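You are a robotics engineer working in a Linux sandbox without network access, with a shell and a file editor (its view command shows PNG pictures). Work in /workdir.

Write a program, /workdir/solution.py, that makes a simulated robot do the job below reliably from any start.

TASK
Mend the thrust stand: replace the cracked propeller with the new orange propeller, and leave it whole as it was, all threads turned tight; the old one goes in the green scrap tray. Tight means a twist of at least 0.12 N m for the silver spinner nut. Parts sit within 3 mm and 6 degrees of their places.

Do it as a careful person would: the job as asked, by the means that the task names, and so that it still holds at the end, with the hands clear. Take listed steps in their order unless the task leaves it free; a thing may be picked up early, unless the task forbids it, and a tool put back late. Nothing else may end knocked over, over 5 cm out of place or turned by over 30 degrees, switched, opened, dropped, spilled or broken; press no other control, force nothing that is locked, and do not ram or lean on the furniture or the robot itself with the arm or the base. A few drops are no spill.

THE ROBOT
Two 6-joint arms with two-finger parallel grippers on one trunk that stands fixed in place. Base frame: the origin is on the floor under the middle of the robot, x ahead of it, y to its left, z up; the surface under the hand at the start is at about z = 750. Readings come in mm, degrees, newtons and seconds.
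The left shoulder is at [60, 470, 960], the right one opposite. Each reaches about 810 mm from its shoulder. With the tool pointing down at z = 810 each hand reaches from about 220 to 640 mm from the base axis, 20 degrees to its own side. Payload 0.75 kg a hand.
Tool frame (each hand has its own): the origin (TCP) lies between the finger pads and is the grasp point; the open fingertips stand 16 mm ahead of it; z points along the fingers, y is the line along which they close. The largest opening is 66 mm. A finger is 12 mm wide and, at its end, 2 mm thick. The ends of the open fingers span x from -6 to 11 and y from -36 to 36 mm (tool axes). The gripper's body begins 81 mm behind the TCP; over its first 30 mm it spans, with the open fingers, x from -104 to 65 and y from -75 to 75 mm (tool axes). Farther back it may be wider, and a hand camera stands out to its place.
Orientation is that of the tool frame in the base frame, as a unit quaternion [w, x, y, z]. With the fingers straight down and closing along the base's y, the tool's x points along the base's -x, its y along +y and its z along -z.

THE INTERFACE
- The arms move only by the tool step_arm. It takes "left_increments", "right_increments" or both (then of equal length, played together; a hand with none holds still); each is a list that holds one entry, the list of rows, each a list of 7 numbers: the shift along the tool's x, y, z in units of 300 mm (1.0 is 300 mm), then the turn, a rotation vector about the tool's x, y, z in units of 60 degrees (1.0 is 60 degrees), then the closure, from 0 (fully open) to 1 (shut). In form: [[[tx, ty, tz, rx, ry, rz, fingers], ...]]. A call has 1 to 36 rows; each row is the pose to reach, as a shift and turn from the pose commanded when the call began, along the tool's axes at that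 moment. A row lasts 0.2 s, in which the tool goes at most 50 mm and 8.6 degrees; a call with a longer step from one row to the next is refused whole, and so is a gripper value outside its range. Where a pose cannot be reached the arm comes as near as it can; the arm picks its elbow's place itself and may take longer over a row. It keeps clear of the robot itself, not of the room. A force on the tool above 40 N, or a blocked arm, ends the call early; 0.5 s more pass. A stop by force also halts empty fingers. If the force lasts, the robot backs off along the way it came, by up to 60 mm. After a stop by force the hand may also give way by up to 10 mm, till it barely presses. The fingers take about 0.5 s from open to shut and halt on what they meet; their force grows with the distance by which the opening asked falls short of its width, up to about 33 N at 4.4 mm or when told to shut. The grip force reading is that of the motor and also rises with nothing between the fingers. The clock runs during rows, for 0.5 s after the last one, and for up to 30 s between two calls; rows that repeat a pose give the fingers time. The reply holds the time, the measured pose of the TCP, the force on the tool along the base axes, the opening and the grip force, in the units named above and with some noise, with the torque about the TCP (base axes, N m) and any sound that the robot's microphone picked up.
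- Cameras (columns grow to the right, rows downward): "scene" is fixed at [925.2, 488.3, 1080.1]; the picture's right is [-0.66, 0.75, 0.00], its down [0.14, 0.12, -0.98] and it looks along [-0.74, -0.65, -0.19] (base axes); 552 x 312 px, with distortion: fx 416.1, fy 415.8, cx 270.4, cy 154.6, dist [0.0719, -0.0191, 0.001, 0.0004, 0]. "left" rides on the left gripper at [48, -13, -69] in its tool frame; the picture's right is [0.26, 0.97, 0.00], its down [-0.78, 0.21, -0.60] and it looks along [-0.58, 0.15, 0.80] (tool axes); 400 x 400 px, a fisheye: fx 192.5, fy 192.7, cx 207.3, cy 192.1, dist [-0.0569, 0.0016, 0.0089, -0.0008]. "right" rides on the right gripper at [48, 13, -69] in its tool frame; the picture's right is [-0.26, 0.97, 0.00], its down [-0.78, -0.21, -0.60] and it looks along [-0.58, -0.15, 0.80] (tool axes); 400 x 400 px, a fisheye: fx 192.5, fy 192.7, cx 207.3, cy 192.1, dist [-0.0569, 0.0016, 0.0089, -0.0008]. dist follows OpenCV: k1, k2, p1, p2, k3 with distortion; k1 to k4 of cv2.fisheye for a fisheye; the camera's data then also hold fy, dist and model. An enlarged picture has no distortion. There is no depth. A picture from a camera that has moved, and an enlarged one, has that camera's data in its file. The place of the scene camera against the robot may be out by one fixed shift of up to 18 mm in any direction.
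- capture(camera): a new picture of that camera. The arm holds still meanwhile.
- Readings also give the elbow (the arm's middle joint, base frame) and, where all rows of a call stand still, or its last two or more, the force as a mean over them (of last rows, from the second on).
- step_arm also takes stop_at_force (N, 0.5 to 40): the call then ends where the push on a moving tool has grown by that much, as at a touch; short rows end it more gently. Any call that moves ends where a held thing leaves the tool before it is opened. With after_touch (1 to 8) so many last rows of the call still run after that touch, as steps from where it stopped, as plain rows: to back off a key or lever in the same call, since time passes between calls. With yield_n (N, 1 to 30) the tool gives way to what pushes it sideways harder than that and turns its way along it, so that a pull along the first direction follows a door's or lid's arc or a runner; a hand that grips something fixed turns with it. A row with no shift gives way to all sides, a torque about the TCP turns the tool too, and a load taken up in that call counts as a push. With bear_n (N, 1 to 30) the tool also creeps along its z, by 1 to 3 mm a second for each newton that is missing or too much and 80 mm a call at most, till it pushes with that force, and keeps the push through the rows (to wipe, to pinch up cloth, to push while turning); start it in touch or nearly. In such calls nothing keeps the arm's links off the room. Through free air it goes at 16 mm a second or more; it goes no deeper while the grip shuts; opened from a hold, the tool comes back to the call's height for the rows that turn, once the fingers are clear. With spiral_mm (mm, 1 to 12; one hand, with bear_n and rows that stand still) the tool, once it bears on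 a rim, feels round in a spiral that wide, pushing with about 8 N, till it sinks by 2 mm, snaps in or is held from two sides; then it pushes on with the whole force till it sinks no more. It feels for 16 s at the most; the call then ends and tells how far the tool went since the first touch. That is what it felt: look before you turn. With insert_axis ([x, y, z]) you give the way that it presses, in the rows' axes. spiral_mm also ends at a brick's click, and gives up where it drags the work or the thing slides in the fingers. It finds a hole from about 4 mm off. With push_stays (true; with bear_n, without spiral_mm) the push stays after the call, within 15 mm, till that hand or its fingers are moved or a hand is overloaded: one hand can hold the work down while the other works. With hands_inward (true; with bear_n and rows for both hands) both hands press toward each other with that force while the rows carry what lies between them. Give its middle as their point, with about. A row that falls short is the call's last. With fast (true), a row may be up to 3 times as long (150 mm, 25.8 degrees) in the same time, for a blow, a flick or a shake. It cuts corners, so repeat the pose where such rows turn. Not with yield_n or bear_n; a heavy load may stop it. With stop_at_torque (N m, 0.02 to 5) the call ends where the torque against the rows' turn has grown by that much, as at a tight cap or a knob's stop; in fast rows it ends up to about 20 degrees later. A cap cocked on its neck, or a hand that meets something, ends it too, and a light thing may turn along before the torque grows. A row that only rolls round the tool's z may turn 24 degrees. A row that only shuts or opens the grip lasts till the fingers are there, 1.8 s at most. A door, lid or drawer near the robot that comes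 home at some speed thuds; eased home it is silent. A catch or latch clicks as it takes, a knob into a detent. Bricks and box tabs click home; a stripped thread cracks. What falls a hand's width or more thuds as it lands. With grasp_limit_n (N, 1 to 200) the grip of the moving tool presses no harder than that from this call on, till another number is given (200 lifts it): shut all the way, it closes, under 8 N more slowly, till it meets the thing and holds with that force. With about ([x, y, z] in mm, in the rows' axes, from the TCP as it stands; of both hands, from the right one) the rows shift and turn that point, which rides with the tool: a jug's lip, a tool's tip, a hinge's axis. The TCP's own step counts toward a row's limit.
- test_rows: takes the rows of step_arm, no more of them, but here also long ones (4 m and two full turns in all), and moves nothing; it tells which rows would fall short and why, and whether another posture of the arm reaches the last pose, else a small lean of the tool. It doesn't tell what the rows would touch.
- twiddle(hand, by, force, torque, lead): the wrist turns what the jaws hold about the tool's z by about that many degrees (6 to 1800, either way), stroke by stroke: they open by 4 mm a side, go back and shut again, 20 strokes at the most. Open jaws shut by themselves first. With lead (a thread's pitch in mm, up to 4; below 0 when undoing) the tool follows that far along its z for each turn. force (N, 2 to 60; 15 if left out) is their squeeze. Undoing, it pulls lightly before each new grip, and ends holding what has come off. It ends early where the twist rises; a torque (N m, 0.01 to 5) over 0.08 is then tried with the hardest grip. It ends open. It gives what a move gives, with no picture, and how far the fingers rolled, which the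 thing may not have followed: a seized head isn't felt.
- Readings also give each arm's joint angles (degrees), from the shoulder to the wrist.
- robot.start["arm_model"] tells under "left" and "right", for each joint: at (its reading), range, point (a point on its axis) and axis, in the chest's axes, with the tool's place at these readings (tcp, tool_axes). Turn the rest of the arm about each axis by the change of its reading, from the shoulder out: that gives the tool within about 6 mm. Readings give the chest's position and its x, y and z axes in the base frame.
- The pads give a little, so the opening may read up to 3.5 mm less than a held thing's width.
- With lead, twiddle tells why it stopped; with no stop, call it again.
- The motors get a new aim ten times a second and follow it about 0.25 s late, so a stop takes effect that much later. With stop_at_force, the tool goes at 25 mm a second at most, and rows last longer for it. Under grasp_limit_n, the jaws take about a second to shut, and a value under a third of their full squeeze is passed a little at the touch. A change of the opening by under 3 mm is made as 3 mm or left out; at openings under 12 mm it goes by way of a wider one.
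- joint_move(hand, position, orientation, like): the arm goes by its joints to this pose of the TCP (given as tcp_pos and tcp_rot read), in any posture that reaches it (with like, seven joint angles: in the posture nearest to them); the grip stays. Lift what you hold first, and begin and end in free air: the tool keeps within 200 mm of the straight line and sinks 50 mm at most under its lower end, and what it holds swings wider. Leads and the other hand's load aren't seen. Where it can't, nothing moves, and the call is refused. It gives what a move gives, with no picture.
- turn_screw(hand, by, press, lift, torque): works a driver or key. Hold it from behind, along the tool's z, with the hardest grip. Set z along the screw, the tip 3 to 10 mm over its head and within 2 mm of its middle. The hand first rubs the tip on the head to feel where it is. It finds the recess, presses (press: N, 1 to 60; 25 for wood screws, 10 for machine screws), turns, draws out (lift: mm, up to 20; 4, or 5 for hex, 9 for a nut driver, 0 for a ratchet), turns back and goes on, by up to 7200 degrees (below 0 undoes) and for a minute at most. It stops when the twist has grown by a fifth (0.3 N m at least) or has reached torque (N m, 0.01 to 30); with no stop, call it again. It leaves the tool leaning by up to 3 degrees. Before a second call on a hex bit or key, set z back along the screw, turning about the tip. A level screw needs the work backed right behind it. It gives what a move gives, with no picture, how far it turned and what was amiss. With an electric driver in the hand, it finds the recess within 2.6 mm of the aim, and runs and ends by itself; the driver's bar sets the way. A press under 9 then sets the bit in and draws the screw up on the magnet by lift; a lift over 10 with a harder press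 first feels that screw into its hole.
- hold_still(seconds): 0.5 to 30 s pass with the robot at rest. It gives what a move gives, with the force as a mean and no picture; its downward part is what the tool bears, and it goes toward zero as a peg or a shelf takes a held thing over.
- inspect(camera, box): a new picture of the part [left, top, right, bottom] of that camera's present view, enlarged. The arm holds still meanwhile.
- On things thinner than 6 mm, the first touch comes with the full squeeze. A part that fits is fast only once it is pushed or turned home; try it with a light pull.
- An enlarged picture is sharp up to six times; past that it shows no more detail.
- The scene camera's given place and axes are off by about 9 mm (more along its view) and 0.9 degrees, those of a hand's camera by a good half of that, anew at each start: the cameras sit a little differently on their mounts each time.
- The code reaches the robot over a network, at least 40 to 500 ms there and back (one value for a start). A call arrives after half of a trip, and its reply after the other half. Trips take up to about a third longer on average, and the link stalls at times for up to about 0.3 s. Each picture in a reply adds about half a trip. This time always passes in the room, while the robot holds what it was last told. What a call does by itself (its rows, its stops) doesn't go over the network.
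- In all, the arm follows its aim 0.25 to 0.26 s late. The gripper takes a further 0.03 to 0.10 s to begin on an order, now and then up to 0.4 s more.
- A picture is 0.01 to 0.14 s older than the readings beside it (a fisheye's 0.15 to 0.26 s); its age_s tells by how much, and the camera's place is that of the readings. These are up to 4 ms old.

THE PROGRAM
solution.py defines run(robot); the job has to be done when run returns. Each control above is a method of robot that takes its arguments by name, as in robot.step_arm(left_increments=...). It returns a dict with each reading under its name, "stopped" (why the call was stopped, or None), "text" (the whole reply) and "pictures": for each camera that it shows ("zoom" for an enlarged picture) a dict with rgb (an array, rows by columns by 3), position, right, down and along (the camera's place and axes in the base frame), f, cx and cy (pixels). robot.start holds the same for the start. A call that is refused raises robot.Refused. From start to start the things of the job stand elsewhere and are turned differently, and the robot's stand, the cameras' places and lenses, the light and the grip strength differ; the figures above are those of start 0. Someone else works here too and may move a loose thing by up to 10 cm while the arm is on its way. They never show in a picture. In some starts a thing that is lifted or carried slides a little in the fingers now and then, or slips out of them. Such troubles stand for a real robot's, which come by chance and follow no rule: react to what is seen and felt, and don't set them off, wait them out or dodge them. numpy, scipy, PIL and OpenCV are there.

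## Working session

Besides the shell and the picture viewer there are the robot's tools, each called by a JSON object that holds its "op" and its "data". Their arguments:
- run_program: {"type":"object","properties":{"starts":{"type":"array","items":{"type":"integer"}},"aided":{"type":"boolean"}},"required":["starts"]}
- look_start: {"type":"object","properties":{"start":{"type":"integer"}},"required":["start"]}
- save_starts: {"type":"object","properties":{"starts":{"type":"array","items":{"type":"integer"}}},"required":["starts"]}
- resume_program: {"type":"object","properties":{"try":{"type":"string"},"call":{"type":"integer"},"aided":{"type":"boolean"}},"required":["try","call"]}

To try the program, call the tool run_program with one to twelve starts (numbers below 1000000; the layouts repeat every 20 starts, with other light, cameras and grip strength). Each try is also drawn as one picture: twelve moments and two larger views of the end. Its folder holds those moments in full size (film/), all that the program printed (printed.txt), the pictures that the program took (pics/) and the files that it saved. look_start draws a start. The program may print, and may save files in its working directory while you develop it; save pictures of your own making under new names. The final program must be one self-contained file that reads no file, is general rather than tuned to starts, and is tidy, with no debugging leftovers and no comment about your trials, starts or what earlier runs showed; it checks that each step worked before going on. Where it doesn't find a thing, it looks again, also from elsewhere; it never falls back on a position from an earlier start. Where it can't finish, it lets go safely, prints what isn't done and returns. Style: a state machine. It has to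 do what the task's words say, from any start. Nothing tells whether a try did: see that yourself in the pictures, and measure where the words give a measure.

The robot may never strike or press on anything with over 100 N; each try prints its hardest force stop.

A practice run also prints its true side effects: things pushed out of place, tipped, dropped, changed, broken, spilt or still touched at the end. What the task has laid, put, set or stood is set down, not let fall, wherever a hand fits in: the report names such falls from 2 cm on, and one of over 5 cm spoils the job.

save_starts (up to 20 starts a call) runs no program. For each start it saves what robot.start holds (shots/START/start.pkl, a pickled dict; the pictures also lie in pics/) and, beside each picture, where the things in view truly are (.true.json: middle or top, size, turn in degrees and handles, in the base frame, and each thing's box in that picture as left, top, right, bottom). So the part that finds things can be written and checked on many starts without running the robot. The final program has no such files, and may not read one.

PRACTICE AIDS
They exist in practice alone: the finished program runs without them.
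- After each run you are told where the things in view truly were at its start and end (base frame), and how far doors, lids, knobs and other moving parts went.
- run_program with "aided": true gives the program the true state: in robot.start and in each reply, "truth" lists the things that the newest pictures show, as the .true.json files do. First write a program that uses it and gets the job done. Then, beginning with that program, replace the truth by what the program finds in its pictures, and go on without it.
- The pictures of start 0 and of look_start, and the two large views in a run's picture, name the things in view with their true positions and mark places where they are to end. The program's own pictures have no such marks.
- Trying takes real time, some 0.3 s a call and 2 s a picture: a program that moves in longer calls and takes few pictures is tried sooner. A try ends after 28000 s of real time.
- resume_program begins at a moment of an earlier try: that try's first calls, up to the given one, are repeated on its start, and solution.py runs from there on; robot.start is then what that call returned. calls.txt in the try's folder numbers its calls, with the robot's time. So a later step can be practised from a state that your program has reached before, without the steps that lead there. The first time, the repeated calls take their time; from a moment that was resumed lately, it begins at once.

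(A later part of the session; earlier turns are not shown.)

{"op": "run_program", "data": {"starts": [100,101,102,103,104,105,106,107,108,109,110,111], "aided": true}}

```text
start 100: the program ran to its end; ended at 828 s after 613 calls; force stops 0; side effects: none; picture: runs/032_start100/film.png
truly, at the start (base frame, mm): new orange propeller middle [374.0, 177.0, 772.0], turned -27.0 degrees; blue thrust washer middle [425.0, 30.0, 848.0], turned -90.0 degrees; silver spinner nut middle [425.0, 30.0, 867.0], turned -90.0 degrees; cracked propeller middle [425.0, 30.0, 839.0], turned -90.0 degrees; green scrap tray top [427.0, -176.0, 754.0], turned -104.0 degrees; propeller peg middle [374.0, 177.0, 763.0], turned -117.0 degrees; roll stick middle [395.0, 402.0, 816.0], turned to -0.0 degrees (shut -25.0, open 25.0); thrust stand middle [425.0, 30.0, 806.0], turned -90.0 degrees; transmitter power button middle [395.0, 450.0, 792.0], slid to -0.0 (shut 0.0, open 2.0); green scrap tray middle [427.0, -176.0, 761.0], turned -104.0 degrees; radio transmitter middle [417.0, 450.0, 771.0], turned -90.0 degrees; throttle stick middle [383.0, 498.0, 813.0], turned to -25.0 degrees (shut -25.0, open 25.0); arming switch middle [450.0, 519.0, 806.0], turned to -25.0 degrees (shut -25.0, open 25.0); red propeller nut middle [686.0, -179.0, 947.0], turned -90.0 degrees; motor bell middle [686.0, -179.0, 925.0], turned to 0.0 degrees (shut 0.0, open 360.0)
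truly, at the end (base frame, mm): new orange propeller middle [374.0, 177.0, 772.0], turned -27.0 degrees; blue thrust washer middle [423.0, 30.0, 848.0], turned -97.0 degrees; silver spinner nut middle [401.0, 89.0, 782.0], turned 33.0 degrees; cracked propeller middle [423.0, 30.0, 839.0], turned -97.0 degrees; green scrap tray top [427.0, -176.0, 754.0], turned -104.0 degrees; radio transmitter middle [417.0, 450.0, 771.0], turned -90.0 degrees; propeller peg middle [374.0, 177.0, 763.0], turned -117.0 degrees; green scrap tray middle [427.0, -176.0, 761.0], turned -104.0 degrees; red propeller nut middle [686.0, -520.0, 947.0], turned -90.0 degrees; motor bell middle [686.0, -520.0, 925.0], turned to 0.0 degrees (shut 0.0, open 360.0); thrust stand middle [424.0, 30.0, 806.0], turned -91.0 degrees; spare radio receiver middle [670.0, -494.0, 763.0], turned -63.0 degrees; red propeller nut middle [686.0, -179.0, 947.0], turned -90.0 degrees; motor bell middle [686.0, -179.0, 925.0], turned to 0.0 degrees (shut 0.0, open 360.0)
truly, parts that move: roll stick turns from -25 (shut) to 25 (open) degrees: -0 at the start, -0 to -0 on the way, -0 at the end; transmitter power button slides from 0 (shut) to 2 (open) mm: -0 at the start, -0 to -0 on the way, -0 at the end; throttle stick turns from -25 (shut) to 25 (open) degrees: -25 at the start, -25 to -25 on the way, -25 at the end; arming switch turns from -25 (shut) to 25 (open) degrees: -25 at the start, -25 to -25 on the way, -25 at the end; motor bell turns from 0 (shut) to 360 (open) degrees: 0 at the start, 0 to 0 on the way, 0 at the end; pliers handle turns from 0 (shut) to 35 (open) degrees: -0 at the start, -0 to -0 on the way, -0 at the end; scale pan slides from -1 (shut) to 4 (open) mm: 0.1 at the start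, 0.1 to 0.1 on the way, 0.1 at the end; motor bell turns from 0 (shut) to 360 (open) degrees: 0 at the start, 0 to 0 on the way, 0 at the end
park_nut: the fingers missed the spinner nut
park_nut: the fingers missed the spinner nut
park_nut: the fingers missed the spinner nut
park_nut: the fingers missed the spinner nut
park_nut: the fingers missed the spinner nut
park_nut: the fingers missed the spinner nut
park_nut: the fingers missed the spinner nut
park_nut: the fingers missed the spinner nut
park_nut: the fingers missed the spinner nut
park_nut: the fingers missed the spinner nut
park_nut: the fingers missed the spinner nut
park_nut: the fingers missed the spinner nut
park_nut: the fingers missed the spinner nut
park_nut: the fingers missed the spinner nut
park_nut: the fingers missed the spinner nut
park_nut: the fingers missed the spinner nut
park_nut: the fingers missed the spinner nut
park_nut: the fingers missed the spinner nut
park_nut: the fingers missed the spinner nut
park_nut: the fingers missed the spinner nut
Not done: take the nut off; take the washer off; lay the cracked propeller in the tray; fit the new propeller; fit the washer; fit the nut; turn the nut tight; check the finished work

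start 101: the program ran to its end; ended at 770 s after 522 calls; force stops 0; side effects: none; picture: runs/032_start101/film.png
truly, at the start (base frame, mm): new orange propeller middle [290.0, 220.0, 772.0], turned -30.0 degrees; blue thrust washer middle [325.0, 30.0, 848.0], turned -90.0 degrees; silver spinner nut middle [325.0, 30.0, 867.0], turned -90.0 degrees; cracked propeller middle [325.0, 30.0, 839.0], turned -90.0 degrees; green scrap tray top [402.0, -195.0, 754.0], turned -103.0 degrees; red propeller nut middle [586.0, -179.0, 947.0], turned -90.0 degrees; green scrap tray middle [402.0, -195.0, 761.0], turned -103.0 degrees; motor bell middle [586.0, -179.0, 925.0], turned to 0.0 degrees (shut 0.0, open 360.0); thrust stand middle [325.0, 30.0, 806.0], turned -90.0 degrees; propeller peg middle [290.0, 220.0, 763.0], turned -120.0 degrees; roll stick middle [295.0, 402.0, 816.0], turned to -0.0 degrees (shut -25.0, open 25.0); long-nose pliers middle [595.0, -205.0, 759.0], turned -85.0 degrees; pliers handle middle [612.0, -189.0, 759.0], turned to -0.0 degrees (shut 0.0, open 35.0); transmitter power button middle [295.0, 450.0, 792.0], slid to -0.0 (shut 0.0, open 2.0); blue spudger middle [652.0, -143.0, 757.0], turned -106.0 degrees; radio transmitter middle [317.0, 450.0, 771.0], turned -90.0 degrees
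truly, at the end (base frame, mm): new orange propeller middle [325.0, 30.0, 839.0], turned -90.0 degrees; blue thrust washer middle [325.0, 30.0, 848.0], turned -89.0 degrees; silver spinner nut middle [325.0, 30.0, 867.0], turned 144.0 degrees; cracked propeller middle [404.0, -193.0, 758.0], turned 168.0 degrees; green scrap tray top [402.0, -195.0, 754.0], turned -103.0 degrees; roll stick middle [295.0, 402.0, 816.0], turned to -0.0 degrees (shut -25.0, open 25.0); transmitter power button middle [295.0, 450.0, 792.0], slid to -0.0 (shut 0.0, open 2.0); radio transmitter middle [317.0, 450.0, 771.0], turned -90.0 degrees; propeller peg middle [292.0, 218.0, 763.0], turned -120.0 degrees; green scrap tray middle [402.0, -195.0, 761.0], turned -103.0 degrees; red propeller nut middle [586.0, -520.0, 947.0], turned -90.0 degrees; motor bell middle [586.0, -520.0, 925.0], turned to 0.0 degrees (shut 0.0, open 360.0); spare radio receiver middle [570.0, -494.0, 763.0], turned -63.0 degrees; red propeller nut middle [586.0, -179.0, 947.0], turned -90.0 degrees; motor bell middle [586.0, -179.0, 925.0], turned to 0.0 degrees (shut 0.0, open 360.0); five-wire signal lead middle [557.0, -556.0, 757.0], turned -90.0 degrees
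truly, parts that move: motor bell turns from 0 (shut) to 360 (open) degrees: 0 at the start, 0 to 0 on the way, 0 at the end; roll stick turns from -25 (shut) to 25 (open) degrees: -0 at the start, -0 to -0 on the way, -0 at the end; pliers handle turns from 0 (shut) to 35 (open) degrees: -0 at the start, -0 to -0 on the way, -0 at the end; transmitter power button slides from 0 (shut) to 2 (open) mm: -0 at the start, -0 to -0 on the way, -0 at the end; motor bell turns from 0 (shut) to 360 (open) degrees: 0 at the start, 0 to 0 on the way, 0 at the end; motor bell turns from 0 (shut) to 360 (open) degrees: 0 at the start, 0 to 0 on the way, 0 at the end; scale pan slides from -1 (shut) to 4 (open) mm: 0.1 at the start, 0.1 to 0.1 on the way, 0.1 at the end; tare button slides from 0 (shut) to 2 (open) mm: -0 at the start, -0 to -0 on the way, -0 at the end

start 102: the program ran to its end; ended at 813 s after 543 calls; force stops 0; side effects: none; picture: runs/032_start102/film.png
truly, at the start (base frame, mm): new orange propeller middle [357.0, 156.0, 772.0], turned 25.0 degrees; blue thrust washer middle [325.0, -20.0, 848.0], turned -90.0 degrees; silver spinner nut middle [325.0, -20.0, 867.0], turned -90.0 degrees; cracked propeller middle [325.0, -20.0, 839.0], turned -90.0 degrees; green scrap tray top [363.0, -198.0, 754.0], turned -117.0 degrees; propeller peg middle [357.0, 156.0, 763.0], turned -65.0 degrees; thrust stand middle [325.0, -20.0, 806.0], turned -90.0 degrees; roll stick middle [295.0, 352.0, 816.0], turned to -0.0 degrees (shut -25.0, open 25.0); red propeller nut middle [586.0, -230.0, 947.0], turned -90.0 degrees; motor bell middle [586.0, -230.0, 925.0], turned to 0.0 degrees (shut 0.0, open 360.0); green scrap tray middle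 [363.0, -198.0, 761.0], turned -117.0 degrees; transmitter power button middle [295.0, 400.0, 792.0], slid to -0.0 (shut 0.0, open 2.0); radio transmitter middle [318.0, 400.0, 771.0], turned -90.0 degrees; throttle stick middle [283.0, 448.0, 813.0], turned to -25.0 degrees (shut -25.0, open 25.0); arming switch middle [350.0, 468.0, 806.0], turned to -25.0 degrees (shut -25.0, open 25.0); tare button middle [482.0, 425.0, 772.0], slid to -0.0 (shut 0.0, open 2.0)
truly, at the end (base frame, mm): new orange propeller middle [325.0, -21.0, 839.0], turned -90.0 degrees; blue thrust washer middle [325.0, -21.0, 848.0], turned -90.0 degrees; silver spinner nut middle [325.0, -20.0, 867.0], turned 156.0 degrees; cracked propeller middle [363.0, -197.0, 758.0], turned 152.0 degrees; green scrap tray top [363.0, -197.0, 754.0], turned -117.0 degrees; roll stick middle [295.0, 352.0, 816.0], turned to -0.0 degrees (shut -25.0, open 25.0); throttle stick middle [283.0, 448.0, 813.0], turned to -25.0 degrees (shut -25.0, open 25.0); transmitter power button middle [295.0, 400.0, 792.0], slid to -0.0 (shut 0.0, open 2.0); arming switch middle [350.0, 468.0, 806.0], turned to -25.0 degrees (shut -25.0, open 25.0); radio transmitter middle [318.0, 400.0, 771.0], turned -90.0 degrees; green scrap tray middle [363.0, -197.0, 761.0], turned -117.0 degrees; propeller peg middle [358.0, 157.0, 763.0], turned -65.0 degrees; red propeller nut middle [586.0, -230.0, 947.0], turned -90.0 degrees; motor bell middle [586.0, -230.0, 925.0], turned to 0.0 degrees (shut 0.0, open 360.0); bench scale middle [550.0, 470.0, 761.0], turned -90.0 degrees; red propeller nut middle [586.0, -570.0, 947.0], turned -90.0 degrees
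truly, parts that move: roll stick turns from -25 (shut) to 25 (open) degrees: -0 at the start, -0 to -0 on the way, -0 at the end; motor bell turns from 0 (shut) to 360 (open) degrees: 0 at the start, 0 to 0 on the way, 0 at the end; transmitter power button slides from 0 (shut) to 2 (open) mm: -0 at the start, -0 to -0 on the way, -0 at the end; throttle stick turns from -25 (shut) to 25 (open) degrees: -25 at the start, -25 to -25 on the way, -25 at the end; arming switch turns from -25 (shut) to 25 (open) degrees: -25 at the start, -25 to -25 on the way, -25 at the end; tare button slides from 0 (shut) to 2 (open) mm: -0 at the start, -0 to -0 on the way, -0 at the end; scale pan slides from -1 (shut) to 4 (open) mm: 0.1 at the start, 0.1 to 0.1 on the way, 0.1 at the end; pliers handle turns from 0 (shut) to 35 (open) degrees: -0 at the start, -0 to -0 on the way, -0 at the end

start 103: the program ran to its end; ended at 786 s after 506 calls; force stops 0; side effects: none; picture: runs/032_start103/film.png
truly, at the start (base frame, mm): new orange propeller middle [422.0, 169.0, 772.0], turned 10.0 degrees; blue thrust washer middle [325.0, 30.0, 848.0], turned -90.0 degrees; silver spinner nut middle [325.0, 30.0, 867.0], turned -90.0 degrees; cracked propeller middle [325.0, 30.0, 839.0], turned -90.0 degrees; green scrap tray top [368.0, -148.0, 754.0], turned -88.0 degrees; propeller peg middle [422.0, 169.0, 763.0], turned -80.0 degrees; red propeller nut middle [586.0, -179.0, 947.0], turned -90.0 degrees; green scrap tray middle [368.0, -148.0, 761.0], turned -88.0 degrees; motor bell middle [586.0, -179.0, 925.0], turned to 0.0 degrees (shut 0.0, open 360.0); thrust stand middle [325.0, 30.0, 806.0], turned -90.0 degrees; roll stick middle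 [295.0, 402.0, 816.0], turned to -0.0 degrees (shut -25.0, open 25.0); transmitter power button middle [295.0, 450.0, 792.0], slid to -0.0 (shut 0.0, open 2.0); radio transmitter middle [317.0, 450.0, 771.0], turned -90.0 degrees; voltage checker middle [660.0, 151.0, 756.0], turned -10.0 degrees; long-nose pliers middle [595.0, -205.0, 759.0], turned -85.0 degrees; pliers handle middle [612.0, -189.0, 759.0], turned to -0.0 degrees (shut 0.0, open 35.0)
truly, at the end (base frame, mm): new orange propeller middle [325.0, 30.0, 839.0], turned -89.0 degrees; blue thrust washer middle [325.0, 31.0, 848.0], turned -90.0 degrees; silver spinner nut middle [325.0, 30.0, 867.0], turned 141.0 degrees; cracked propeller middle [365.0, -148.0, 758.0], turned -179.0 degrees; green scrap tray top [368.0, -148.0, 754.0], turned -88.0 degrees; roll stick middle [295.0, 402.0, 816.0], turned to -0.0 degrees (shut -25.0, open 25.0); radio transmitter middle [317.0, 450.0, 771.0], turned -90.0 degrees; red propeller nut middle [586.0, -520.0, 947.0], turned -90.0 degrees; propeller peg middle [422.0, 170.0, 763.0], turned -79.0 degrees; motor bell middle [586.0, -520.0, 925.0], turned to 0.0 degrees (shut 0.0, open 360.0); green scrap tray middle [368.0, -148.0, 761.0], turned -88.0 degrees; red propeller nut middle [586.0, -179.0, 947.0], turned -90.0 degrees; spare radio receiver middle [570.0, -494.0, 763.0], turned -63.0 degrees; motor bell middle [586.0, -179.0, 925.0], turned to 0.0 degrees (shut 0.0, open 360.0); thrust stand middle [325.0, 30.0, 806.0], turned -90.0 degrees; long-nose pliers middle [595.0, -205.0, 759.0], turned -85.0 degrees
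truly, parts that move: motor bell turns from 0 (shut) to 360 (open) degrees: 0 at the start, 0 to 0 on the way, 0 at the end; roll stick turns from -25 (shut) to 25 (open) degrees: -0 at the start, -0 to -0 on the way, -0 at the end; transmitter power button slides from 0 (shut) to 2 (open) mm: -0 at the start, -0 to -0 on the way, -0 at the end; pliers handle turns from 0 (shut) to 35 (open) degrees: -0 at the start, -0 to -0 on the way, -0 at the end; throttle stick turns from -25 (shut) to 25 (open) degrees: -25 at the start, -25 to -25 on the way, -25 at the end; arming switch turns from -25 (shut) to 25 (open) degrees: -25 at the start, -25 to -25 on the way, -25 at the end; motor bell turns from 0 (shut) to 360 (open) degrees: 0 at the start, 0 to 0 on the way, 0 at the end; motor bell turns from 0 (shut) to 360 (open) degrees: 0 at the start, 0 to 0 on the way, 0 at the end

start 104: the program ran to its end; ended at 872 s after 544 calls; force stops 0; side effects: none; picture: runs/032_start104/film.png
truly, at the start (base frame, mm): new orange propeller middle [322.0, 193.0, 772.0], turned 8.0 degrees; blue thrust washer middle [425.0, 30.0, 848.0], turned -90.0 degrees; silver spinner nut middle [425.0, 30.0, 867.0], turned -90.0 degrees; cracked propeller middle [425.0, 30.0, 839.0], turned -90.0 degrees; green scrap tray top [509.0, -139.0, 754.0], turned -90.0 degrees; thrust stand middle [425.0, 30.0, 806.0], turned -90.0 degrees; green scrap tray middle [509.0, -139.0, 761.0], turned -90.0 degrees; propeller peg middle [322.0, 193.0, 763.0], turned -82.0 degrees; red propeller nut middle [686.0, -179.0, 947.0], turned -90.0 degrees; motor bell middle [686.0, -179.0, 925.0], turned to 0.0 degrees (shut 0.0, open 360.0); roll stick middle [395.0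, 402.0, 816.0], turned to -0.0 degrees (shut -25.0, open 25.0); long-nose pliers middle [695.0, -205.0, 759.0], turned -85.0 degrees; pliers handle middle [712.0, -189.0, 759.0], turned to -0.0 degrees (shut 0.0, open 35.0)
truly, at the end (base frame, mm): new orange propeller middle [424.0, 30.0, 839.0], turned -90.0 degrees; blue thrust washer middle [425.0, 30.0, 848.0], turned -90.0 degrees; silver spinner nut middle [425.0, 30.0, 867.0], turned 141.0 degrees; cracked propeller middle [512.0, -135.0, 758.0], turned 179.0 degrees; green scrap tray top [513.0, -135.0, 754.0], turned -90.0 degrees; roll stick middle [395.0, 402.0, 816.0], turned to -0.0 degrees (shut -25.0, open 25.0); radio transmitter middle [417.0, 450.0, 771.0], turned -90.0 degrees; propeller peg middle [323.0, 192.0, 763.0], turned -82.0 degrees; green scrap tray middle [513.0, -135.0, 761.0], turned -90.0 degrees; red propeller nut middle [686.0, -520.0, 947.0], turned -90.0 degrees; motor bell middle [686.0, -520.0, 925.0], turned to 0.0 degrees (shut 0.0, open 360.0); thrust stand middle [425.0, 30.0, 806.0], turned -90.0 degrees; bench scale middle [650.0, 520.0, 761.0], turned -90.0 degrees; red propeller nut middle [686.0, -179.0, 947.0], turned -90.0 degrees; spare radio receiver middle [670.0, -494.0, 763.0], turned -63.0 degrees; motor bell middle [686.0, -179.0, 925.0], turned to 0.0 degrees (shut 0.0, open 360.0)
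truly, parts that move: motor bell turns from 0 (shut) to 360 (open) degrees: 0 at the start, 0 to 0 on the way, 0 at the end; roll stick turns from -25 (shut) to 25 (open) degrees: -0 at the start, -0 to -0 on the way, -0 at the end; pliers handle turns from 0 (shut) to 35 (open) degrees: -0 at the start, -0 to -0 on the way, -0 at the end; tare button slides from 0 (shut) to 2 (open) mm: -0 at the start, -0 to -0 on the way, -0 at the end; scale pan slides from -1 (shut) to 4 (open) mm: 0.1 at the start, 0.1 to 0.1 on the way, 0.1 at the end; motor bell turns from 0 (shut) to 360 (open) degrees: 0 at the start, 0 to 0 on the way, 0 at the end; motor bell turns from 0 (shut) to 360 (open) degrees: 0 at the start, 0 to 0 on the way, 0 at the end; arming switch turns from -25 (shut) to 25 (open) degrees: -25 at the start, -25 to -25 on the way, -25 at the end

start 105: the program ran to its end; ended at 779 s after 526 calls; force stops 0; side effects: none; picture: runs/032_start105/film.png
truly, at the start (base frame, mm): new orange propeller middle [421.0, 149.0, 772.0], turned -7.0 degrees; blue thrust washer middle [375.0, -20.0, 848.0], turned -90.0 degrees; silver spinner nut middle [375.0, -20.0, 867.0], turned -90.0 degrees; cracked propeller middle [375.0, -20.0, 839.0], turned -90.0 degrees; green scrap tray top [373.0, -212.0, 754.0], turned -93.0 degrees; propeller peg middle [421.0, 149.0, 763.0], turned -97.0 degrees; green scrap tray middle [373.0, -212.0, 761.0], turned -93.0 degrees; roll stick middle [345.0, 352.0, 816.0], turned to -0.0 degrees (shut -25.0, open 25.0); red propeller nut middle [636.0, -230.0, 947.0], turned -90.0 degrees; thrust stand middle [375.0, -20.0, 806.0], turned -90.0 degrees; motor bell middle [636.0, -230.0, 925.0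], turned to 0.0 degrees (shut 0.0, open 360.0); transmitter power button middle [345.0, 400.0, 792.0], slid to -0.0 (shut 0.0, open 2.0); radio transmitter middle [368.0, 400.0, 771.0], turned -90.0 degrees; throttle stick middle [333.0, 448.0, 813.0], turned to -25.0 degrees (shut -25.0, open 25.0); arming switch middle [400.0, 468.0, 806.0], turned to -25.0 degrees (shut -25.0, open 25.0); long-nose pliers middle [645.0, -255.0, 759.0], turned -85.0 degrees
truly, at the end (base frame, mm): new orange propeller middle [375.0, -21.0, 839.0], turned -91.0 degrees; blue thrust washer middle [375.0, -21.0, 848.0], turned -91.0 degrees; silver spinner nut middle [375.0, -20.0, 867.0], turned 156.0 degrees; cracked propeller middle [376.0, -210.0, 758.0], turned 179.0 degrees; green scrap tray top [373.0, -212.0, 754.0], turned -93.0 degrees; roll stick middle [345.0, 352.0, 816.0], turned to -0.0 degrees (shut -25.0, open 25.0); throttle stick middle [333.0, 448.0, 813.0], turned to -25.0 degrees (shut -25.0, open 25.0); radio transmitter middle [368.0, 400.0, 771.0], turned -90.0 degrees; arming switch middle [400.0, 468.0, 806.0], turned to -25.0 degrees (shut -25.0, open 25.0); green scrap tray middle [373.0, -212.0, 761.0], turned -93.0 degrees; propeller peg middle [419.0, 149.0, 763.0], turned -97.0 degrees; red propeller nut middle [636.0, -230.0, 947.0], turned -90.0 degrees; motor bell middle [636.0, -230.0, 925.0], turned to 0.0 degrees (shut 0.0, open 360.0); bench scale middle [600.0, 470.0, 761.0], turned -90.0 degrees; scale pan middle [624.0, 470.0, 778.0], slid to 0.1 (shut -1.0, open 4.0); red propeller nut middle [636.0, -570.0, 947.0], turned -90.0 degrees
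truly, parts that move: roll stick turns from -25 (shut) to 25 (open) degrees: -0 at the start, -0 to -0 on the way, -0 at the end; motor bell turns from 0 (shut) to 360 (open) degrees: 0 at the start, 0 to 0 on the way, 0 at the end; transmitter power button slides from 0 (shut) to 2 (open) mm: -0 at the start, -0 to -0 on the way, -0 at the end; throttle stick turns from -25 (shut) to 25 (open) degrees: -25 at the start, -25 to -25 on the way, -25 at the end; arming switch turns from -25 (shut) to 25 (open) degrees: -25 at the start, -25 to -25 on the way, -25 at the end; scale pan slides from -1 (shut) to 4 (open) mm: 0.1 at the start, 0.1 to 0.1 on the way, 0.1 at the end; pliers handle turns from 0 (shut) to 35 (open) degrees: -0 at the start, -0 to -0 on the way, -0 at the end; motor bell turns from 0 (shut) to 360 (open) degrees: 0 at the start, 0 to 0 on the way, 0 at the end

start 106: the program ran to its end; ended at 708 s after 499 calls; force stops 0; side effects: none; picture: runs/032_start106/film.png
truly, at the start (base frame, mm): new orange propeller middle [380.0, 261.0, 772.0], turned -14.0 degrees; blue thrust washer middle [325.0, 80.0, 848.0], turned -90.0 degrees; silver spinner nut middle [325.0, 80.0, 867.0], turned -90.0 degrees; cracked propeller middle [325.0, 80.0, 839.0], turned -90.0 degrees; green scrap tray top [341.0, -158.0, 754.0], turned -66.0 degrees; propeller peg middle [380.0, 261.0, 763.0], turned -104.0 degrees; thrust stand middle [325.0, 80.0, 806.0], turned -90.0 degrees; green scrap tray middle [341.0, -158.0, 761.0], turned -66.0 degrees; red propeller nut middle [586.0, -129.0, 947.0], turned -90.0 degrees; motor bell middle [586.0, -129.0, 925.0], turned to 0.0 degrees (shut 0.0, open 360.0); roll stick middle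 [295.0, 452.0, 816.0], turned to -0.0 degrees (shut -25.0, open 25.0); transmitter power button middle [295.0, 500.0, 792.0], slid to -0.0 (shut 0.0, open 2.0); radio transmitter middle [317.0, 500.0, 771.0], turned -90.0 degrees; throttle stick middle [283.0, 548.0, 813.0], turned to -25.0 degrees (shut -25.0, open 25.0); arming switch middle [350.0, 569.0, 806.0], turned to -25.0 degrees (shut -25.0, open 25.0); voltage checker middle [660.0, 201.0, 756.0], turned -10.0 degrees
truly, at the end (base frame, mm): new orange propeller middle [325.0, 80.0, 839.0], turned -90.0 degrees; blue thrust washer middle [325.0, 80.0, 848.0], turned -90.0 degrees; silver spinner nut middle [325.0, 80.0, 867.0], turned 145.0 degrees; cracked propeller middle [341.0, -154.0, 758.0], turned -153.0 degrees; green scrap tray top [341.0, -158.0, 754.0], turned -66.0 degrees; roll stick middle [295.0, 452.0, 816.0], turned to -0.0 degrees (shut -25.0, open 25.0); radio transmitter middle [317.0, 500.0, 771.0], turned -90.0 degrees; propeller peg middle [381.0, 260.0, 763.0], turned -104.0 degrees; red propeller nut middle [586.0, -470.0, 947.0], turned -90.0 degrees; motor bell middle [586.0, -470.0, 925.0], turned to 0.0 degrees (shut 0.0, open 360.0); green scrap tray middle [341.0, -158.0, 761.0], turned -66.0 degrees; spare radio receiver middle [570.0, -444.0, 763.0], turned -63.0 degrees; thrust stand middle [325.0, 80.0, 806.0], turned -90.0 degrees; five-wire signal lead middle [557.0, -506.0, 757.0], turned -90.0 degrees; bench scale middle [550.0, 570.0, 761.0], turned -90.0 degrees; red propeller nut middle [586.0, -129.0, 947.0], turned -90.0 degrees
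truly, parts that move: motor bell turns from 0 (shut) to 360 (open) degrees: 0 at the start, 0 to 0 on the way, 0 at the end; roll stick turns from -25 (shut) to 25 (open) degrees: -0 at the start, -0 to -0 on the way, -0 at the end; transmitter power button slides from 0 (shut) to 2 (open) mm: -0 at the start, -0 to -0 on the way, -0 at the end; throttle stick turns from -25 (shut) to 25 (open) degrees: -25 at the start, -25 to -25 on the way, -25 at the end; arming switch turns from -25 (shut) to 25 (open) degrees: -25 at the start, -25 to -25 on the way, -25 at the end; motor bell turns from 0 (shut) to 360 (open) degrees: 0 at the start, 0 to 0 on the way, 0 at the end; motor bell turns from 0 (shut) to 360 (open) degrees: 0 at the start, 0 to 0 on the way, 0 at the end; pliers handle turns from 0 (shut) to 35 (open) degrees: -0 at the start, -0 to -0 on the way, -0 at the end

start 107: the program ran to its end; ended at 750 s after 540 calls; force stops 0; side effects: none; picture: runs/032_start107/film.png
truly, at the start (base frame, mm): new orange propeller middle [327.0, 176.0, 772.0], turned 24.0 degrees; blue thrust washer middle [325.0, 30.0, 848.0], turned -90.0 degrees; silver spinner nut middle [325.0, 30.0, 867.0], turned -90.0 degrees; cracked propeller middle [325.0, 30.0, 839.0], turned -90.0 degrees; green scrap tray top [346.0, -190.0, 754.0], turned -89.0 degrees; propeller peg middle [327.0, 176.0, 763.0], turned -66.0 degrees; green scrap tray middle [346.0, -190.0, 761.0], turned -89.0 degrees; thrust stand middle [325.0, 30.0, 806.0], turned -90.0 degrees; red propeller nut middle [586.0, -179.0, 947.0], turned -90.0 degrees; roll stick middle [295.0, 402.0, 816.0], turned to -0.0 degrees (shut -25.0, open 25.0); motor bell middle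 [586.0, -179.0, 925.0], turned to 0.0 degrees (shut 0.0, open 360.0); transmitter power button middle [295.0, 450.0, 792.0], slid to -0.0 (shut 0.0, open 2.0); radio transmitter middle [317.0, 450.0, 771.0], turned -90.0 degrees; throttle stick middle [283.0, 498.0, 813.0], turned to -25.0 degrees (shut -25.0, open 25.0)
truly, at the end (base frame, mm): new orange propeller middle [326.0, 31.0, 839.0], turned -93.0 degrees; blue thrust washer middle [326.0, 31.0, 848.0], turned -91.0 degrees; silver spinner nut middle [326.0, 31.0, 867.0], turned 141.0 degrees; cracked propeller middle [344.0, -189.0, 758.0], turned -179.0 degrees; green scrap tray top [346.0, -190.0, 754.0], turned -89.0 degrees; roll stick middle [295.0, 402.0, 816.0], turned to -0.0 degrees (shut -25.0, open 25.0); radio transmitter middle [317.0, 450.0, 771.0], turned -90.0 degrees; green scrap tray middle [346.0, -190.0, 761.0], turned -89.0 degrees; propeller peg middle [327.0, 175.0, 763.0], turned -66.0 degrees; motor bell middle [586.0, -520.0, 925.0], turned to 0.0 degrees (shut 0.0, open 360.0); red propeller nut middle [586.0, -179.0, 947.0], turned -90.0 degrees; motor bell middle [586.0, -179.0, 925.0], turned to 0.0 degrees (shut 0.0, open 360.0); spare radio receiver middle [570.0, -494.0, 763.0], turned -63.0 degrees; five-wire signal lead middle [557.0, -556.0, 757.0], turned -90.0 degrees; thrust stand middle [326.0, 31.0, 806.0], turned -89.0 degrees; long-nose pliers middle [595.0, -205.0, 759.0], turned -85.0 degrees
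truly, parts that move: roll stick turns from -25 (shut) to 25 (open) degrees: -0 at the start, -0 to -0 on the way, -0 at the end; motor bell turns from 0 (shut) to 360 (open) degrees: 0 at the start, 0 to 0 on the way, 0 at the end; transmitter power button slides from 0 (shut) to 2 (open) mm: -0 at the start, -0 to -0 on the way, -0 at the end; throttle stick turns from -25 (shut) to 25 (open) degrees: -25 at the start, -25 to -25 on the way, -25 at the end; arming switch turns from -25 (shut) to 25 (open) degrees: -25 at the start, -25 to -25 on the way, -25 at the end; motor bell turns from 0 (shut) to 360 (open) degrees: 0 at the start, 0 to 0 on the way, 0 at the end; motor bell turns from 0 (shut) to 360 (open) degrees: 0 at the start, 0 to 0 on the way, 0 at the end; pliers handle turns from 0 (shut) to 35 (open) degrees: -0 at the start, -0 to -0 on the way, -0 at the end

start 108: the program ran to its end; ended at 945 s after 512 calls; force stops 0; side effects: none; picture: runs/032_start108/film.png
truly, at the start (base frame, mm): new orange propeller middle [414.0, 138.0, 772.0], turned -10.0 degrees; blue thrust washer middle [325.0, -20.0, 848.0], turned -90.0 degrees; silver spinner nut middle [325.0, -20.0, 867.0], turned -90.0 degrees; cracked propeller middle [325.0, -20.0, 839.0], turned -90.0 degrees; green scrap tray top [384.0, -242.0, 754.0], turned -106.0 degrees; red propeller nut middle [586.0, -230.0, 947.0], turned -90.0 degrees; motor bell middle [586.0, -230.0, 925.0], turned to 0.0 degrees (shut 0.0, open 360.0); green scrap tray middle [384.0, -242.0, 761.0], turned -106.0 degrees; propeller peg middle [414.0, 138.0, 763.0], turned -100.0 degrees; thrust stand middle [325.0, -20.0, 806.0], turned -90.0 degrees; roll stick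 middle [295.0, 352.0, 816.0], turned to -0.0 degrees (shut -25.0, open 25.0); long-nose pliers middle [595.0, -255.0, 759.0], turned -85.0 degrees; pliers handle middle [612.0, -239.0, 759.0], turned to -0.0 degrees (shut 0.0, open 35.0); transmitter power button middle [295.0, 400.0, 792.0], slid to -0.0 (shut 0.0, open 2.0); radio transmitter middle [318.0, 400.0, 771.0], turned -90.0 degrees; throttle stick middle [283.0, 448.0, 813.0], turned to -25.0 degrees (shut -25.0, open 25.0)
truly, at the end (base frame, mm): new orange propeller middle [328.0, -23.0, 839.0], turned -92.0 degrees; blue thrust washer middle [327.0, -23.0, 848.0], turned -92.0 degrees; silver spinner nut middle [327.0, -23.0, 867.0], turned -178.0 degrees; cracked propeller middle [385.0, -242.0, 758.0], turned 165.0 degrees; green scrap tray top [384.0, -242.0, 754.0], turned -106.0 degrees; radio transmitter middle [318.0, 400.0, 771.0], turned -90.0 degrees; green scrap tray middle [384.0, -242.0, 761.0], turned -106.0 degrees; red propeller nut middle [586.0, -230.0, 947.0], turned -90.0 degrees; motor bell middle [586.0, -230.0, 925.0], turned to 0.0 degrees (shut 0.0, open 360.0); bench scale middle [550.0, 470.0, 761.0], turned -90.0 degrees; propeller peg middle [415.0, 138.0, 763.0], turned -100.0 degrees; red propeller nut middle [586.0, -570.0, 947.0], turned -90.0 degrees; scale pan middle [574.0, 470.0, 778.0], slid to 0.1 (shut -1.0, open 4.0); motor bell middle [586.0, -570.0, 925.0], turned to 0.0 degrees (shut 0.0, open 360.0); spare radio receiver middle [570.0, -544.0, 763.0], turned -63.0 degrees; long-nose pliers middle [595.0, -255.0, 759.0], turned -85.0 degrees
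truly, parts that move: motor bell turns from 0 (shut) to 360 (open) degrees: 0 at the start, 0 to 0 on the way, 0 at the end; roll stick turns from -25 (shut) to 25 (open) degrees: -0 at the start, -0 to -0 on the way, -0 at the end; pliers handle turns from 0 (shut) to 35 (open) degrees: -0 at the start, -0 to -0 on the way, -0 at the end; transmitter power button slides from 0 (shut) to 2 (open) mm: -0 at the start, -0 to -0 on the way, -0 at the end; throttle stick turns from -25 (shut) to 25 (open) degrees: -25 at the start, -25 to -25 on the way, -25 at the end; arming switch turns from -25 (shut) to 25 (open) degrees: -25 at the start, -25 to -25 on the way, -25 at the end; scale pan slides from -1 (shut) to 4 (open) mm: 0.1 at the start, 0.1 to 0.1 on the way, 0.1 at the end; motor bell turns from 0 (shut) to 360 (open) degrees: 0 at the start, 0 to 0 on the way, 0 at the end

start 109: the program ran to its end; ended at 798 s after 521 calls; force stops 0; side effects: none; picture: runs/032_start109/film.png
truly, at the start (base frame, mm): new orange propeller middle [389.0, 109.0, 772.0], turned 17.0 degrees; blue thrust washer middle [375.0, -20.0, 848.0], turned -90.0 degrees; silver spinner nut middle [375.0, -20.0, 867.0], turned -90.0 degrees; cracked propeller middle [375.0, -20.0, 839.0], turned -90.0 degrees; green scrap tray top [454.0, -200.0, 754.0], turned -114.0 degrees; propeller peg middle [389.0, 109.0, 763.0], turned -73.0 degrees; thrust stand middle [375.0, -20.0, 806.0], turned -90.0 degrees; roll stick middle [345.0, 352.0, 816.0], turned to -0.0 degrees (shut -25.0, open 25.0); green scrap tray middle [454.0, -200.0, 761.0], turned -114.0 degrees; red propeller nut middle [636.0, -229.0, 947.0], turned -90.0 degrees; motor bell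 middle [636.0, -229.0, 925.0], turned to 0.0 degrees (shut 0.0, open 360.0); transmitter power button middle [345.0, 400.0, 792.0], slid to -0.0 (shut 0.0, open 2.0); radio transmitter middle [367.0, 400.0, 771.0], turned -90.0 degrees; throttle stick middle [333.0, 448.0, 813.0], turned to -25.0 degrees (shut -25.0, open 25.0); arming switch middle [400.0, 469.0, 806.0], turned to -25.0 degrees (shut -25.0, open 25.0); long-nose pliers middle [645.0, -255.0, 759.0], turned -85.0 degrees
truly, at the end (base frame, mm): new orange propeller middle [375.0, -21.0, 839.0], turned -90.0 degrees; blue thrust washer middle [375.0, -21.0, 848.0], turned -89.0 degrees; silver spinner nut middle [375.0, -20.0, 867.0], turned 158.0 degrees; cracked propeller middle [454.0, -198.0, 758.0], turned 158.0 degrees; green scrap tray top [454.0, -200.0, 754.0], turned -114.0 degrees; roll stick middle [345.0, 352.0, 816.0], turned to -0.0 degrees (shut -25.0, open 25.0); radio transmitter middle [367.0, 400.0, 771.0], turned -90.0 degrees; green scrap tray middle [454.0, -200.0, 761.0], turned -114.0 degrees; propeller peg middle [389.0, 109.0, 763.0], turned -73.0 degrees; red propeller nut middle [636.0, -229.0, 947.0], turned -90.0 degrees; motor bell middle [636.0, -229.0, 925.0], turned to 0.0 degrees (shut 0.0, open 360.0); red propeller nut middle [636.0, -570.0, 947.0], turned -90.0 degrees; motor bell middle [636.0, -570.0, 925.0], turned to 0.0 degrees (shut 0.0, open 360.0); spare radio receiver middle [620.0, -544.0, 763.0], turned -63.0 degrees; thrust stand middle [375.0, -20.0, 806.0], turned -90.0 degrees; long-nose pliers middle [645.0, -255.0, 759.0], turned -85.0 degrees
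truly, parts that move: roll stick turns from -25 (shut) to 25 (open) degrees: -0 at the start, -0 to -0 on the way, -0 at the end; motor bell turns from 0 (shut) to 360 (open) degrees: 0 at the start, 0 to 0 on the way, 0 at the end; transmitter power button slides from 0 (shut) to 2 (open) mm: -0 at the start, -0 to -0 on the way, -0 at the end; throttle stick turns from -25 (shut) to 25 (open) degrees: -25 at the start, -25 to -25 on the way, -25 at the end; arming switch turns from -25 (shut) to 25 (open) degrees: -25 at the start, -25 to -25 on the way, -25 at the end; motor bell turns from 0 (shut) to 360 (open) degrees: 0 at the start, 0 to 0 on the way, 0 at the end; motor bell turns from 0 (shut) to 360 (open) degrees: 0 at the start, 0 to 0 on the way, 0 at the end; tare button slides from 0 (shut) to 2 (open) mm: -0 at the start, -0 to -0 on the way, -0 at the end

start 110: the program ran to its end; ended at 762 s after 542 calls; force stops 0; side effects: none; picture: runs/032_start110/film.png
truly, at the start (base frame, mm): new orange propeller middle [404.0, 230.0, 772.0], turned 19.0 degrees; blue thrust washer middle [325.0, 80.0, 848.0], turned -90.0 degrees; silver spinner nut middle [325.0, 80.0, 867.0], turned -90.0 degrees; cracked propeller middle [325.0, 80.0, 839.0], turned -90.0 degrees; green scrap tray top [323.0, -115.0, 754.0], turned -60.0 degrees; green scrap tray middle [323.0, -115.0, 761.0], turned -60.0 degrees; red propeller nut middle [586.0, -130.0, 947.0], turned -90.0 degrees; motor bell middle [586.0, -130.0, 925.0], turned to 0.0 degrees (shut 0.0, open 360.0); thrust stand middle [325.0, 80.0, 806.0], turned -90.0 degrees; roll stick middle [295.0, 452.0, 816.0], turned to -0.0 degrees (shut -25.0, open 25.0); propeller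 peg middle [404.0, 230.0, 763.0], turned -71.0 degrees; transmitter power button middle [295.0, 500.0, 792.0], slid to -0.0 (shut 0.0, open 2.0); long-nose pliers middle [595.0, -155.0, 759.0], turned -85.0 degrees; radio transmitter middle [318.0, 500.0, 771.0], turned -90.0 degrees; pliers handle middle [612.0, -139.0, 759.0], turned to -0.0 degrees (shut 0.0, open 35.0); throttle stick middle [283.0, 548.0, 813.0], turned to -25.0 degrees (shut -25.0, open 25.0)
truly, at the end (base frame, mm): new orange propeller middle [325.0, 80.0, 839.0], turned -89.0 degrees; silver spinner nut middle [325.0, 80.0, 867.0], turned 94.0 degrees; cracked propeller middle [322.0, -114.0, 758.0], turned -150.0 degrees; green scrap tray top [323.0, -115.0, 754.0], turned -60.0 degrees; radio transmitter middle [318.0, 500.0, 771.0], turned -90.0 degrees; propeller peg middle [404.0, 231.0, 763.0], turned -71.0 degrees; red propeller nut middle [586.0, -470.0, 947.0], turned -90.0 degrees; motor bell middle [586.0, -470.0, 925.0], turned to 0.0 degrees (shut 0.0, open 360.0); green scrap tray middle [323.0, -115.0, 761.0], turned -60.0 degrees; spare radio receiver middle [570.0, -444.0, 763.0], turned -63.0 degrees; thrust stand middle [325.0, 80.0, 806.0], turned -90.0 degrees; five-wire signal lead middle [557.0, -506.0, 757.0], turned -90.0 degrees; bench scale middle [550.0, 570.0, 761.0], turned -90.0 degrees; red propeller nut middle [586.0, -130.0, 947.0], turned -90.0 degrees; scale pan middle [574.0, 570.0, 778.0], slid to 0.1 (shut -1.0, open 4.0); motor bell middle [586.0, -130.0, 925.0], turned to 0.0 degrees (shut 0.0, open 360.0)
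truly, parts that move: motor bell turns from 0 (shut) to 360 (open) degrees: 0 at the start, 0 to 0 on the way, 0 at the end; roll stick turns from -25 (shut) to 25 (open) degrees: -0 at the start, -0 to -0 on the way, -0 at the end; transmitter power button slides from 0 (shut) to 2 (open) mm: -0 at the start, -0 to -0 on the way, -0 at the end; pliers handle turns from 0 (shut) to 35 (open) degrees: -0 at the start, -0 to -0 on the way, -0 at the end; throttle stick turns from -25 (shut) to 25 (open) degrees: -25 at the start, -25 to -25 on the way, -25 at the end; arming switch turns from -25 (shut) to 25 (open) degrees: -25 at the start, -25 to -25 on the way, -25 at the end; motor bell turns from 0 (shut) to 360 (open) degrees: 0 at the start, 0 to 0 on the way, 0 at the end; motor bell turns from 0 (shut) to 360 (open) degrees: 0 at the start, 0 to 0 on the way, 0 at the end

start 111: the program ran to its end; ended at 750 s after 518 calls; force stops 0; side effects: none; picture: runs/032_start111/film.png
truly, at the start (base frame, mm): new orange propeller middle [321.0, 109.0, 772.0], turned 5.0 degrees; blue thrust washer middle [375.0, -20.0, 848.0], turned -90.0 degrees; silver spinner nut middle [375.0, -20.0, 867.0], turned -90.0 degrees; cracked propeller middle [375.0, -20.0, 839.0], turned -90.0 degrees; green scrap tray top [439.0, -200.0, 754.0], turned -97.0 degrees; propeller peg middle [321.0, 109.0, 763.0], turned -85.0 degrees; thrust stand middle [375.0, -20.0, 806.0], turned -90.0 degrees; red propeller nut middle [636.0, -229.0, 947.0], turned -90.0 degrees; green scrap tray middle [439.0, -200.0, 761.0], turned -97.0 degrees; motor bell middle [636.0, -229.0, 925.0], turned to 0.0 degrees (shut 0.0, open 360.0); roll stick middle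 [345.0, 352.0, 816.0], turned to -0.0 degrees (shut -25.0, open 25.0); transmitter power button middle [345.0, 400.0, 792.0], slid to -0.0 (shut 0.0, open 2.0); radio transmitter middle [367.0, 400.0, 771.0], turned -90.0 degrees; long-nose pliers middle [645.0, -255.0, 759.0], turned -85.0 degrees; throttle stick middle [333.0, 448.0, 813.0], turned to -25.0 degrees (shut -25.0, open 25.0); pliers handle middle [662.0, -239.0, 759.0], turned to -0.0 degrees (shut 0.0, open 35.0)
truly, at the end (base frame, mm): new orange propeller middle [375.0, -20.0, 839.0], turned -86.0 degrees; blue thrust washer middle [375.0, -20.0, 848.0], turned -86.0 degrees; silver spinner nut middle [375.0, -20.0, 867.0], turned 143.0 degrees; cracked propeller middle [442.0, -199.0, 758.0], turned 173.0 degrees; green scrap tray top [439.0, -200.0, 754.0], turned -97.0 degrees; roll stick middle [345.0, 352.0, 816.0], turned to -0.0 degrees (shut -25.0, open 25.0); throttle stick middle [333.0, 448.0, 813.0], turned to -25.0 degrees (shut -25.0, open 25.0); radio transmitter middle [367.0, 400.0, 771.0], turned -90.0 degrees; green scrap tray middle [439.0, -200.0, 761.0], turned -97.0 degrees; propeller peg middle [321.0, 110.0, 763.0], turned -85.0 degrees; red propeller nut middle [636.0, -229.0, 947.0], turned -90.0 degrees; motor bell middle [636.0, -229.0, 925.0], turned to 0.0 degrees (shut 0.0, open 360.0); bench scale middle [600.0, 470.0, 761.0], turned -90.0 degrees; red propeller nut middle [636.0, -570.0, 947.0], turned -90.0 degrees; scale pan middle [624.0, 470.0, 778.0], slid to 0.1 (shut -1.0, open 4.0); motor bell middle [636.0, -570.0, 925.0], turned to 0.0 degrees (shut 0.0, open 360.0)
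truly, parts that move: motor bell turns from 0 (shut) to 360 (open) degrees: 0 at the start, 0 to 0 on the way, 0 at the end; roll stick turns from -25 (shut) to 25 (open) degrees: -0 at the start, -0 to -0 on the way, -0 at the end; transmitter power button slides from 0 (shut) to 2 (open) mm: -0 at the start, -0 to -0 on the way, -0 at the end; throttle stick turns from -25 (shut) to 25 (open) degrees: -25 at the start, -25 to -25 on the way, -25 at the end; pliers handle turns from 0 (shut) to 35 (open) degrees: -0 at the start, -0 to -0 on the way, -0 at the end; arming switch turns from -25 (shut) to 25 (open) degrees: -25 at the start, -25 to -25 on the way, -25 at the end; motor bell turns from 0 (shut) to 360 (open) degrees: 0 at the start, 0 to 0 on the way, 0 at the end; motor bell turns from 0 (shut) to 360 (open) degrees: 0 at the start, 0 to 0 on the way, 0 at the end
```

```bash
cd /workdir; n=$(grep -n "MISHAP" runs/032_start100/notes.txt | head -1 | cut -d: -f1); sed -n "$((n-75)),$((n))p" runs/032_start100/notes.txt | grep -v "    #" | cut -c1-150
```

```text
  settle [-0.96  0.92 -2.23  0.63 -0.07  0.01] 0.94 2.23
  settle [ 0.59 -0.43  1.13  0.35 -0.58  0.  ] 0.52 -1.13
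  settle [ 1.84 -1.7   2.43  0.06 -0.74 -0.  ] 2.05 -2.43
  settle [ 0.74 -1.59  2.06  0.16 -0.41 -0.01] 1.38 -2.06
  settle [-0.57  1.31 -1.73  1.31  0.21 -0.03] 1.13 1.73
  settle [-0.55  0.11 -1.31  0.94  0.2  -0.03] 0.41 1.31
  settle [-0.52  0.07 -1.11  0.8   0.12 -0.02] 0.41 1.11
    T#68 nut:(424, 30, 869, -173, 0)
    T#69 nut:(424, 30, 869, 152, 0)
  turn -329.99 -329.62 torque 0.06 [ 1.3 -0.6  0.4] 22.40 105.20
see_stand left False 0.78 164 tilt [-0.05 -0.07] z 750.02 moved [ 0.24 -0.22 -0.13]
  settle [-0.17  0.01 -2.65  0.63  0.08  0.  ] 0.38 2.65
  settle [ 0.83 -1.6   1.33  0.17 -0.25 -0.01] 1.56 -1.33
  settle [ 0.8  -0.86  1.93  0.31 -0.18 -0.01] 0.82 -1.93
  settle [-0.49 -0.32 -0.34  0.52  0.12 -0.01] 0.58 0.34
    T#77 nut:(424, 30, 870, 123, 0)
  turn -329.95 -329.67 torque 0.12 [-6.6  7.5 -0.3] 22.70 105.93
see_stand left False 0.80 170 tilt [-0.05  0.02] z 749.99 moved [-0.01  0.33  0.12]
  settle [-0.77  0.41  0.4   0.54  0.36  0.  ] 0.94 -0.40
  settle [ 1.26 -0.54  0.16  0.29 -0.05  0.01] 1.35 -0.16
  settle [-1.87  1.31  0.43  0.64  0.69  0.14] 2.38 -0.43
  settle [ 0.98 -1.31  0.07  0.04 -0.09  0.02] 1.63 -0.07
  settle [-0.47  0.41 -0.5   0.54  0.36  0.  ] 0.53 0.50
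    T#86 nut:(424, 30, 871, 95, 0)
  turn -329.96 -329.47 torque 0.12 [ 1.2 -1.5  0.8] 21.30 106.66
see_stand left False 0.79 167 tilt [-0.08  0.04] z 749.52 moved [-0.4  -0.18 -0.24]
  settle [-1.22  1.5  -1.25  0.75  0.55  0.  ] 1.72 1.25
  settle [ 0.65 -0.65 -0.08  0.11  0.03  0.01] 0.94 0.08
  settle [ 0.52 -0.45 -0.97  0.15  0.14 -0.1 ] 0.87 0.97
  settle [-0.8   1.26 -1.05  0.61  0.48 -0.1 ] 1.31 1.05
  settle [ 0.88 -1.59  1.32 -0.03 -0.05 -0.1 ] 1.57 -1.32
  settle [ 0.18 -0.05  0.04  0.18  0.25 -0.1 ] 0.19 -0.04
    T#96 nut:(424, 30, 872, 53, 0)
  turn -330.18 -329.53 torque 0.14 [-7.2  9.9 -0.5] 21.30 107.39
see_stand left False 0.80 168 tilt [ 0.04 -0.08] z 750.23 moved [0.35 0.3  0.2 ]
  settle [-1.8   2.6  -1.97  0.82  0.58  0.  ] 2.83 1.97
  settle [ 0.98 -1.2   1.48 -0.39 -0.25  0.02] 1.28 -1.48
  settle [ 0.23  0.3   0.58  0.01 -0.13  0.02] 0.42 -0.58
    T#103 nut:(424, 30, 874, 22, 1)
  turn -329.90 -329.44 torque 0.10 [-5.9  8.3 -0.8] 22.70 108.00
    T#104 nut:(424, 30, 872, 22, 0)
see_stand left False 0.80 172 tilt [0.08 0.07] z 749.98 moved [0.   0.17 0.04]
  settle [-0.96  0.64  0.74  0.31 -0.13  0.  ] 1.28 -0.74
  settle [ 0.61  0.76  1.01  0.35 -0.38 -0.  ] 1.03 -1.01
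  settle [ 0.67 -0.98 -0.37 -0.15 -0.47  0.01] 1.25 0.37
  settle [-1.08  0.97 -0.56  0.45 -0.06  0.11] 1.36 0.56
  settle [-0.14  1.83 -0.48  0.64 -0.23  0.  ] 1.77 0.48
  settle [ 0.32  1.19 -0.5   0.46 -0.42  0.01] 1.19 0.50
  settle [ 0.85  0.23 -0.39  0.21 -0.46  0.01] 0.91 0.39
  settle [-0.56 -0.63 -0.34  0.09 -0.07  0.11] 0.85 0.34
  settle [-1.12  2.81 -1.27  0.95  0.03 -0.  ] 2.82 1.27
  settle [-1.26  0.4   0.25  0.2  -0.1   0.11] 1.37 -0.25
  settle [ 0.24 -0.34 -1.57 -0.01 -0.4   0.02] 0.70 1.57
  settle [ 0.54 -0.11 -0.18  0.1  -0.43  0.01] 0.58 0.18
    T#118 nut:(423, 30, 872, 24, 0)
    T#119 nut:(423, 31, 875, 148, 1)
  turn -123.68 -123.34 torque 0.10 [-0.8  0.3 -0.1] 22.60 108.00
    T#120 washer:(424, 30, 848, -97, 0) nut:(403, 87, 782, 9, 102) old:(423, 30, 839, -97, 0)
!#120 None ['heard: thud'] [421.9, 27.1, 876.7] F [1.9, -1.3, -0.3] open 43.50
===== park_nut
PLAN spinner nut 61.91 ('left', 0, 90)
    T#121 nut:(401, 89, 782, 33, 90)
see_stand left False 0.83 156 tilt [-0.02 -0.03] z 751.09 moved [ 0.54 -2.7  -0.15]
see_stand left False 0.80 147 tilt [0.08 0.02] z 749.29 moved [0.51 0.8  0.11]
  settle [-0.38  1.98 -2.06  0.41  0.13  0.  ] 1.71 2.06
  settle [-0.86 -0.2  -0.22 -0.24  0.16  0.08] 0.87 0.22
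  settle [ 0.21 -0.32  0.65 -0.33 -0.08  0.08] 0.26 -0.65
    T#129 washer:(423, 30, 848, -97, 0)
MISHAP park_nut the fingers missed the spinner nut
```

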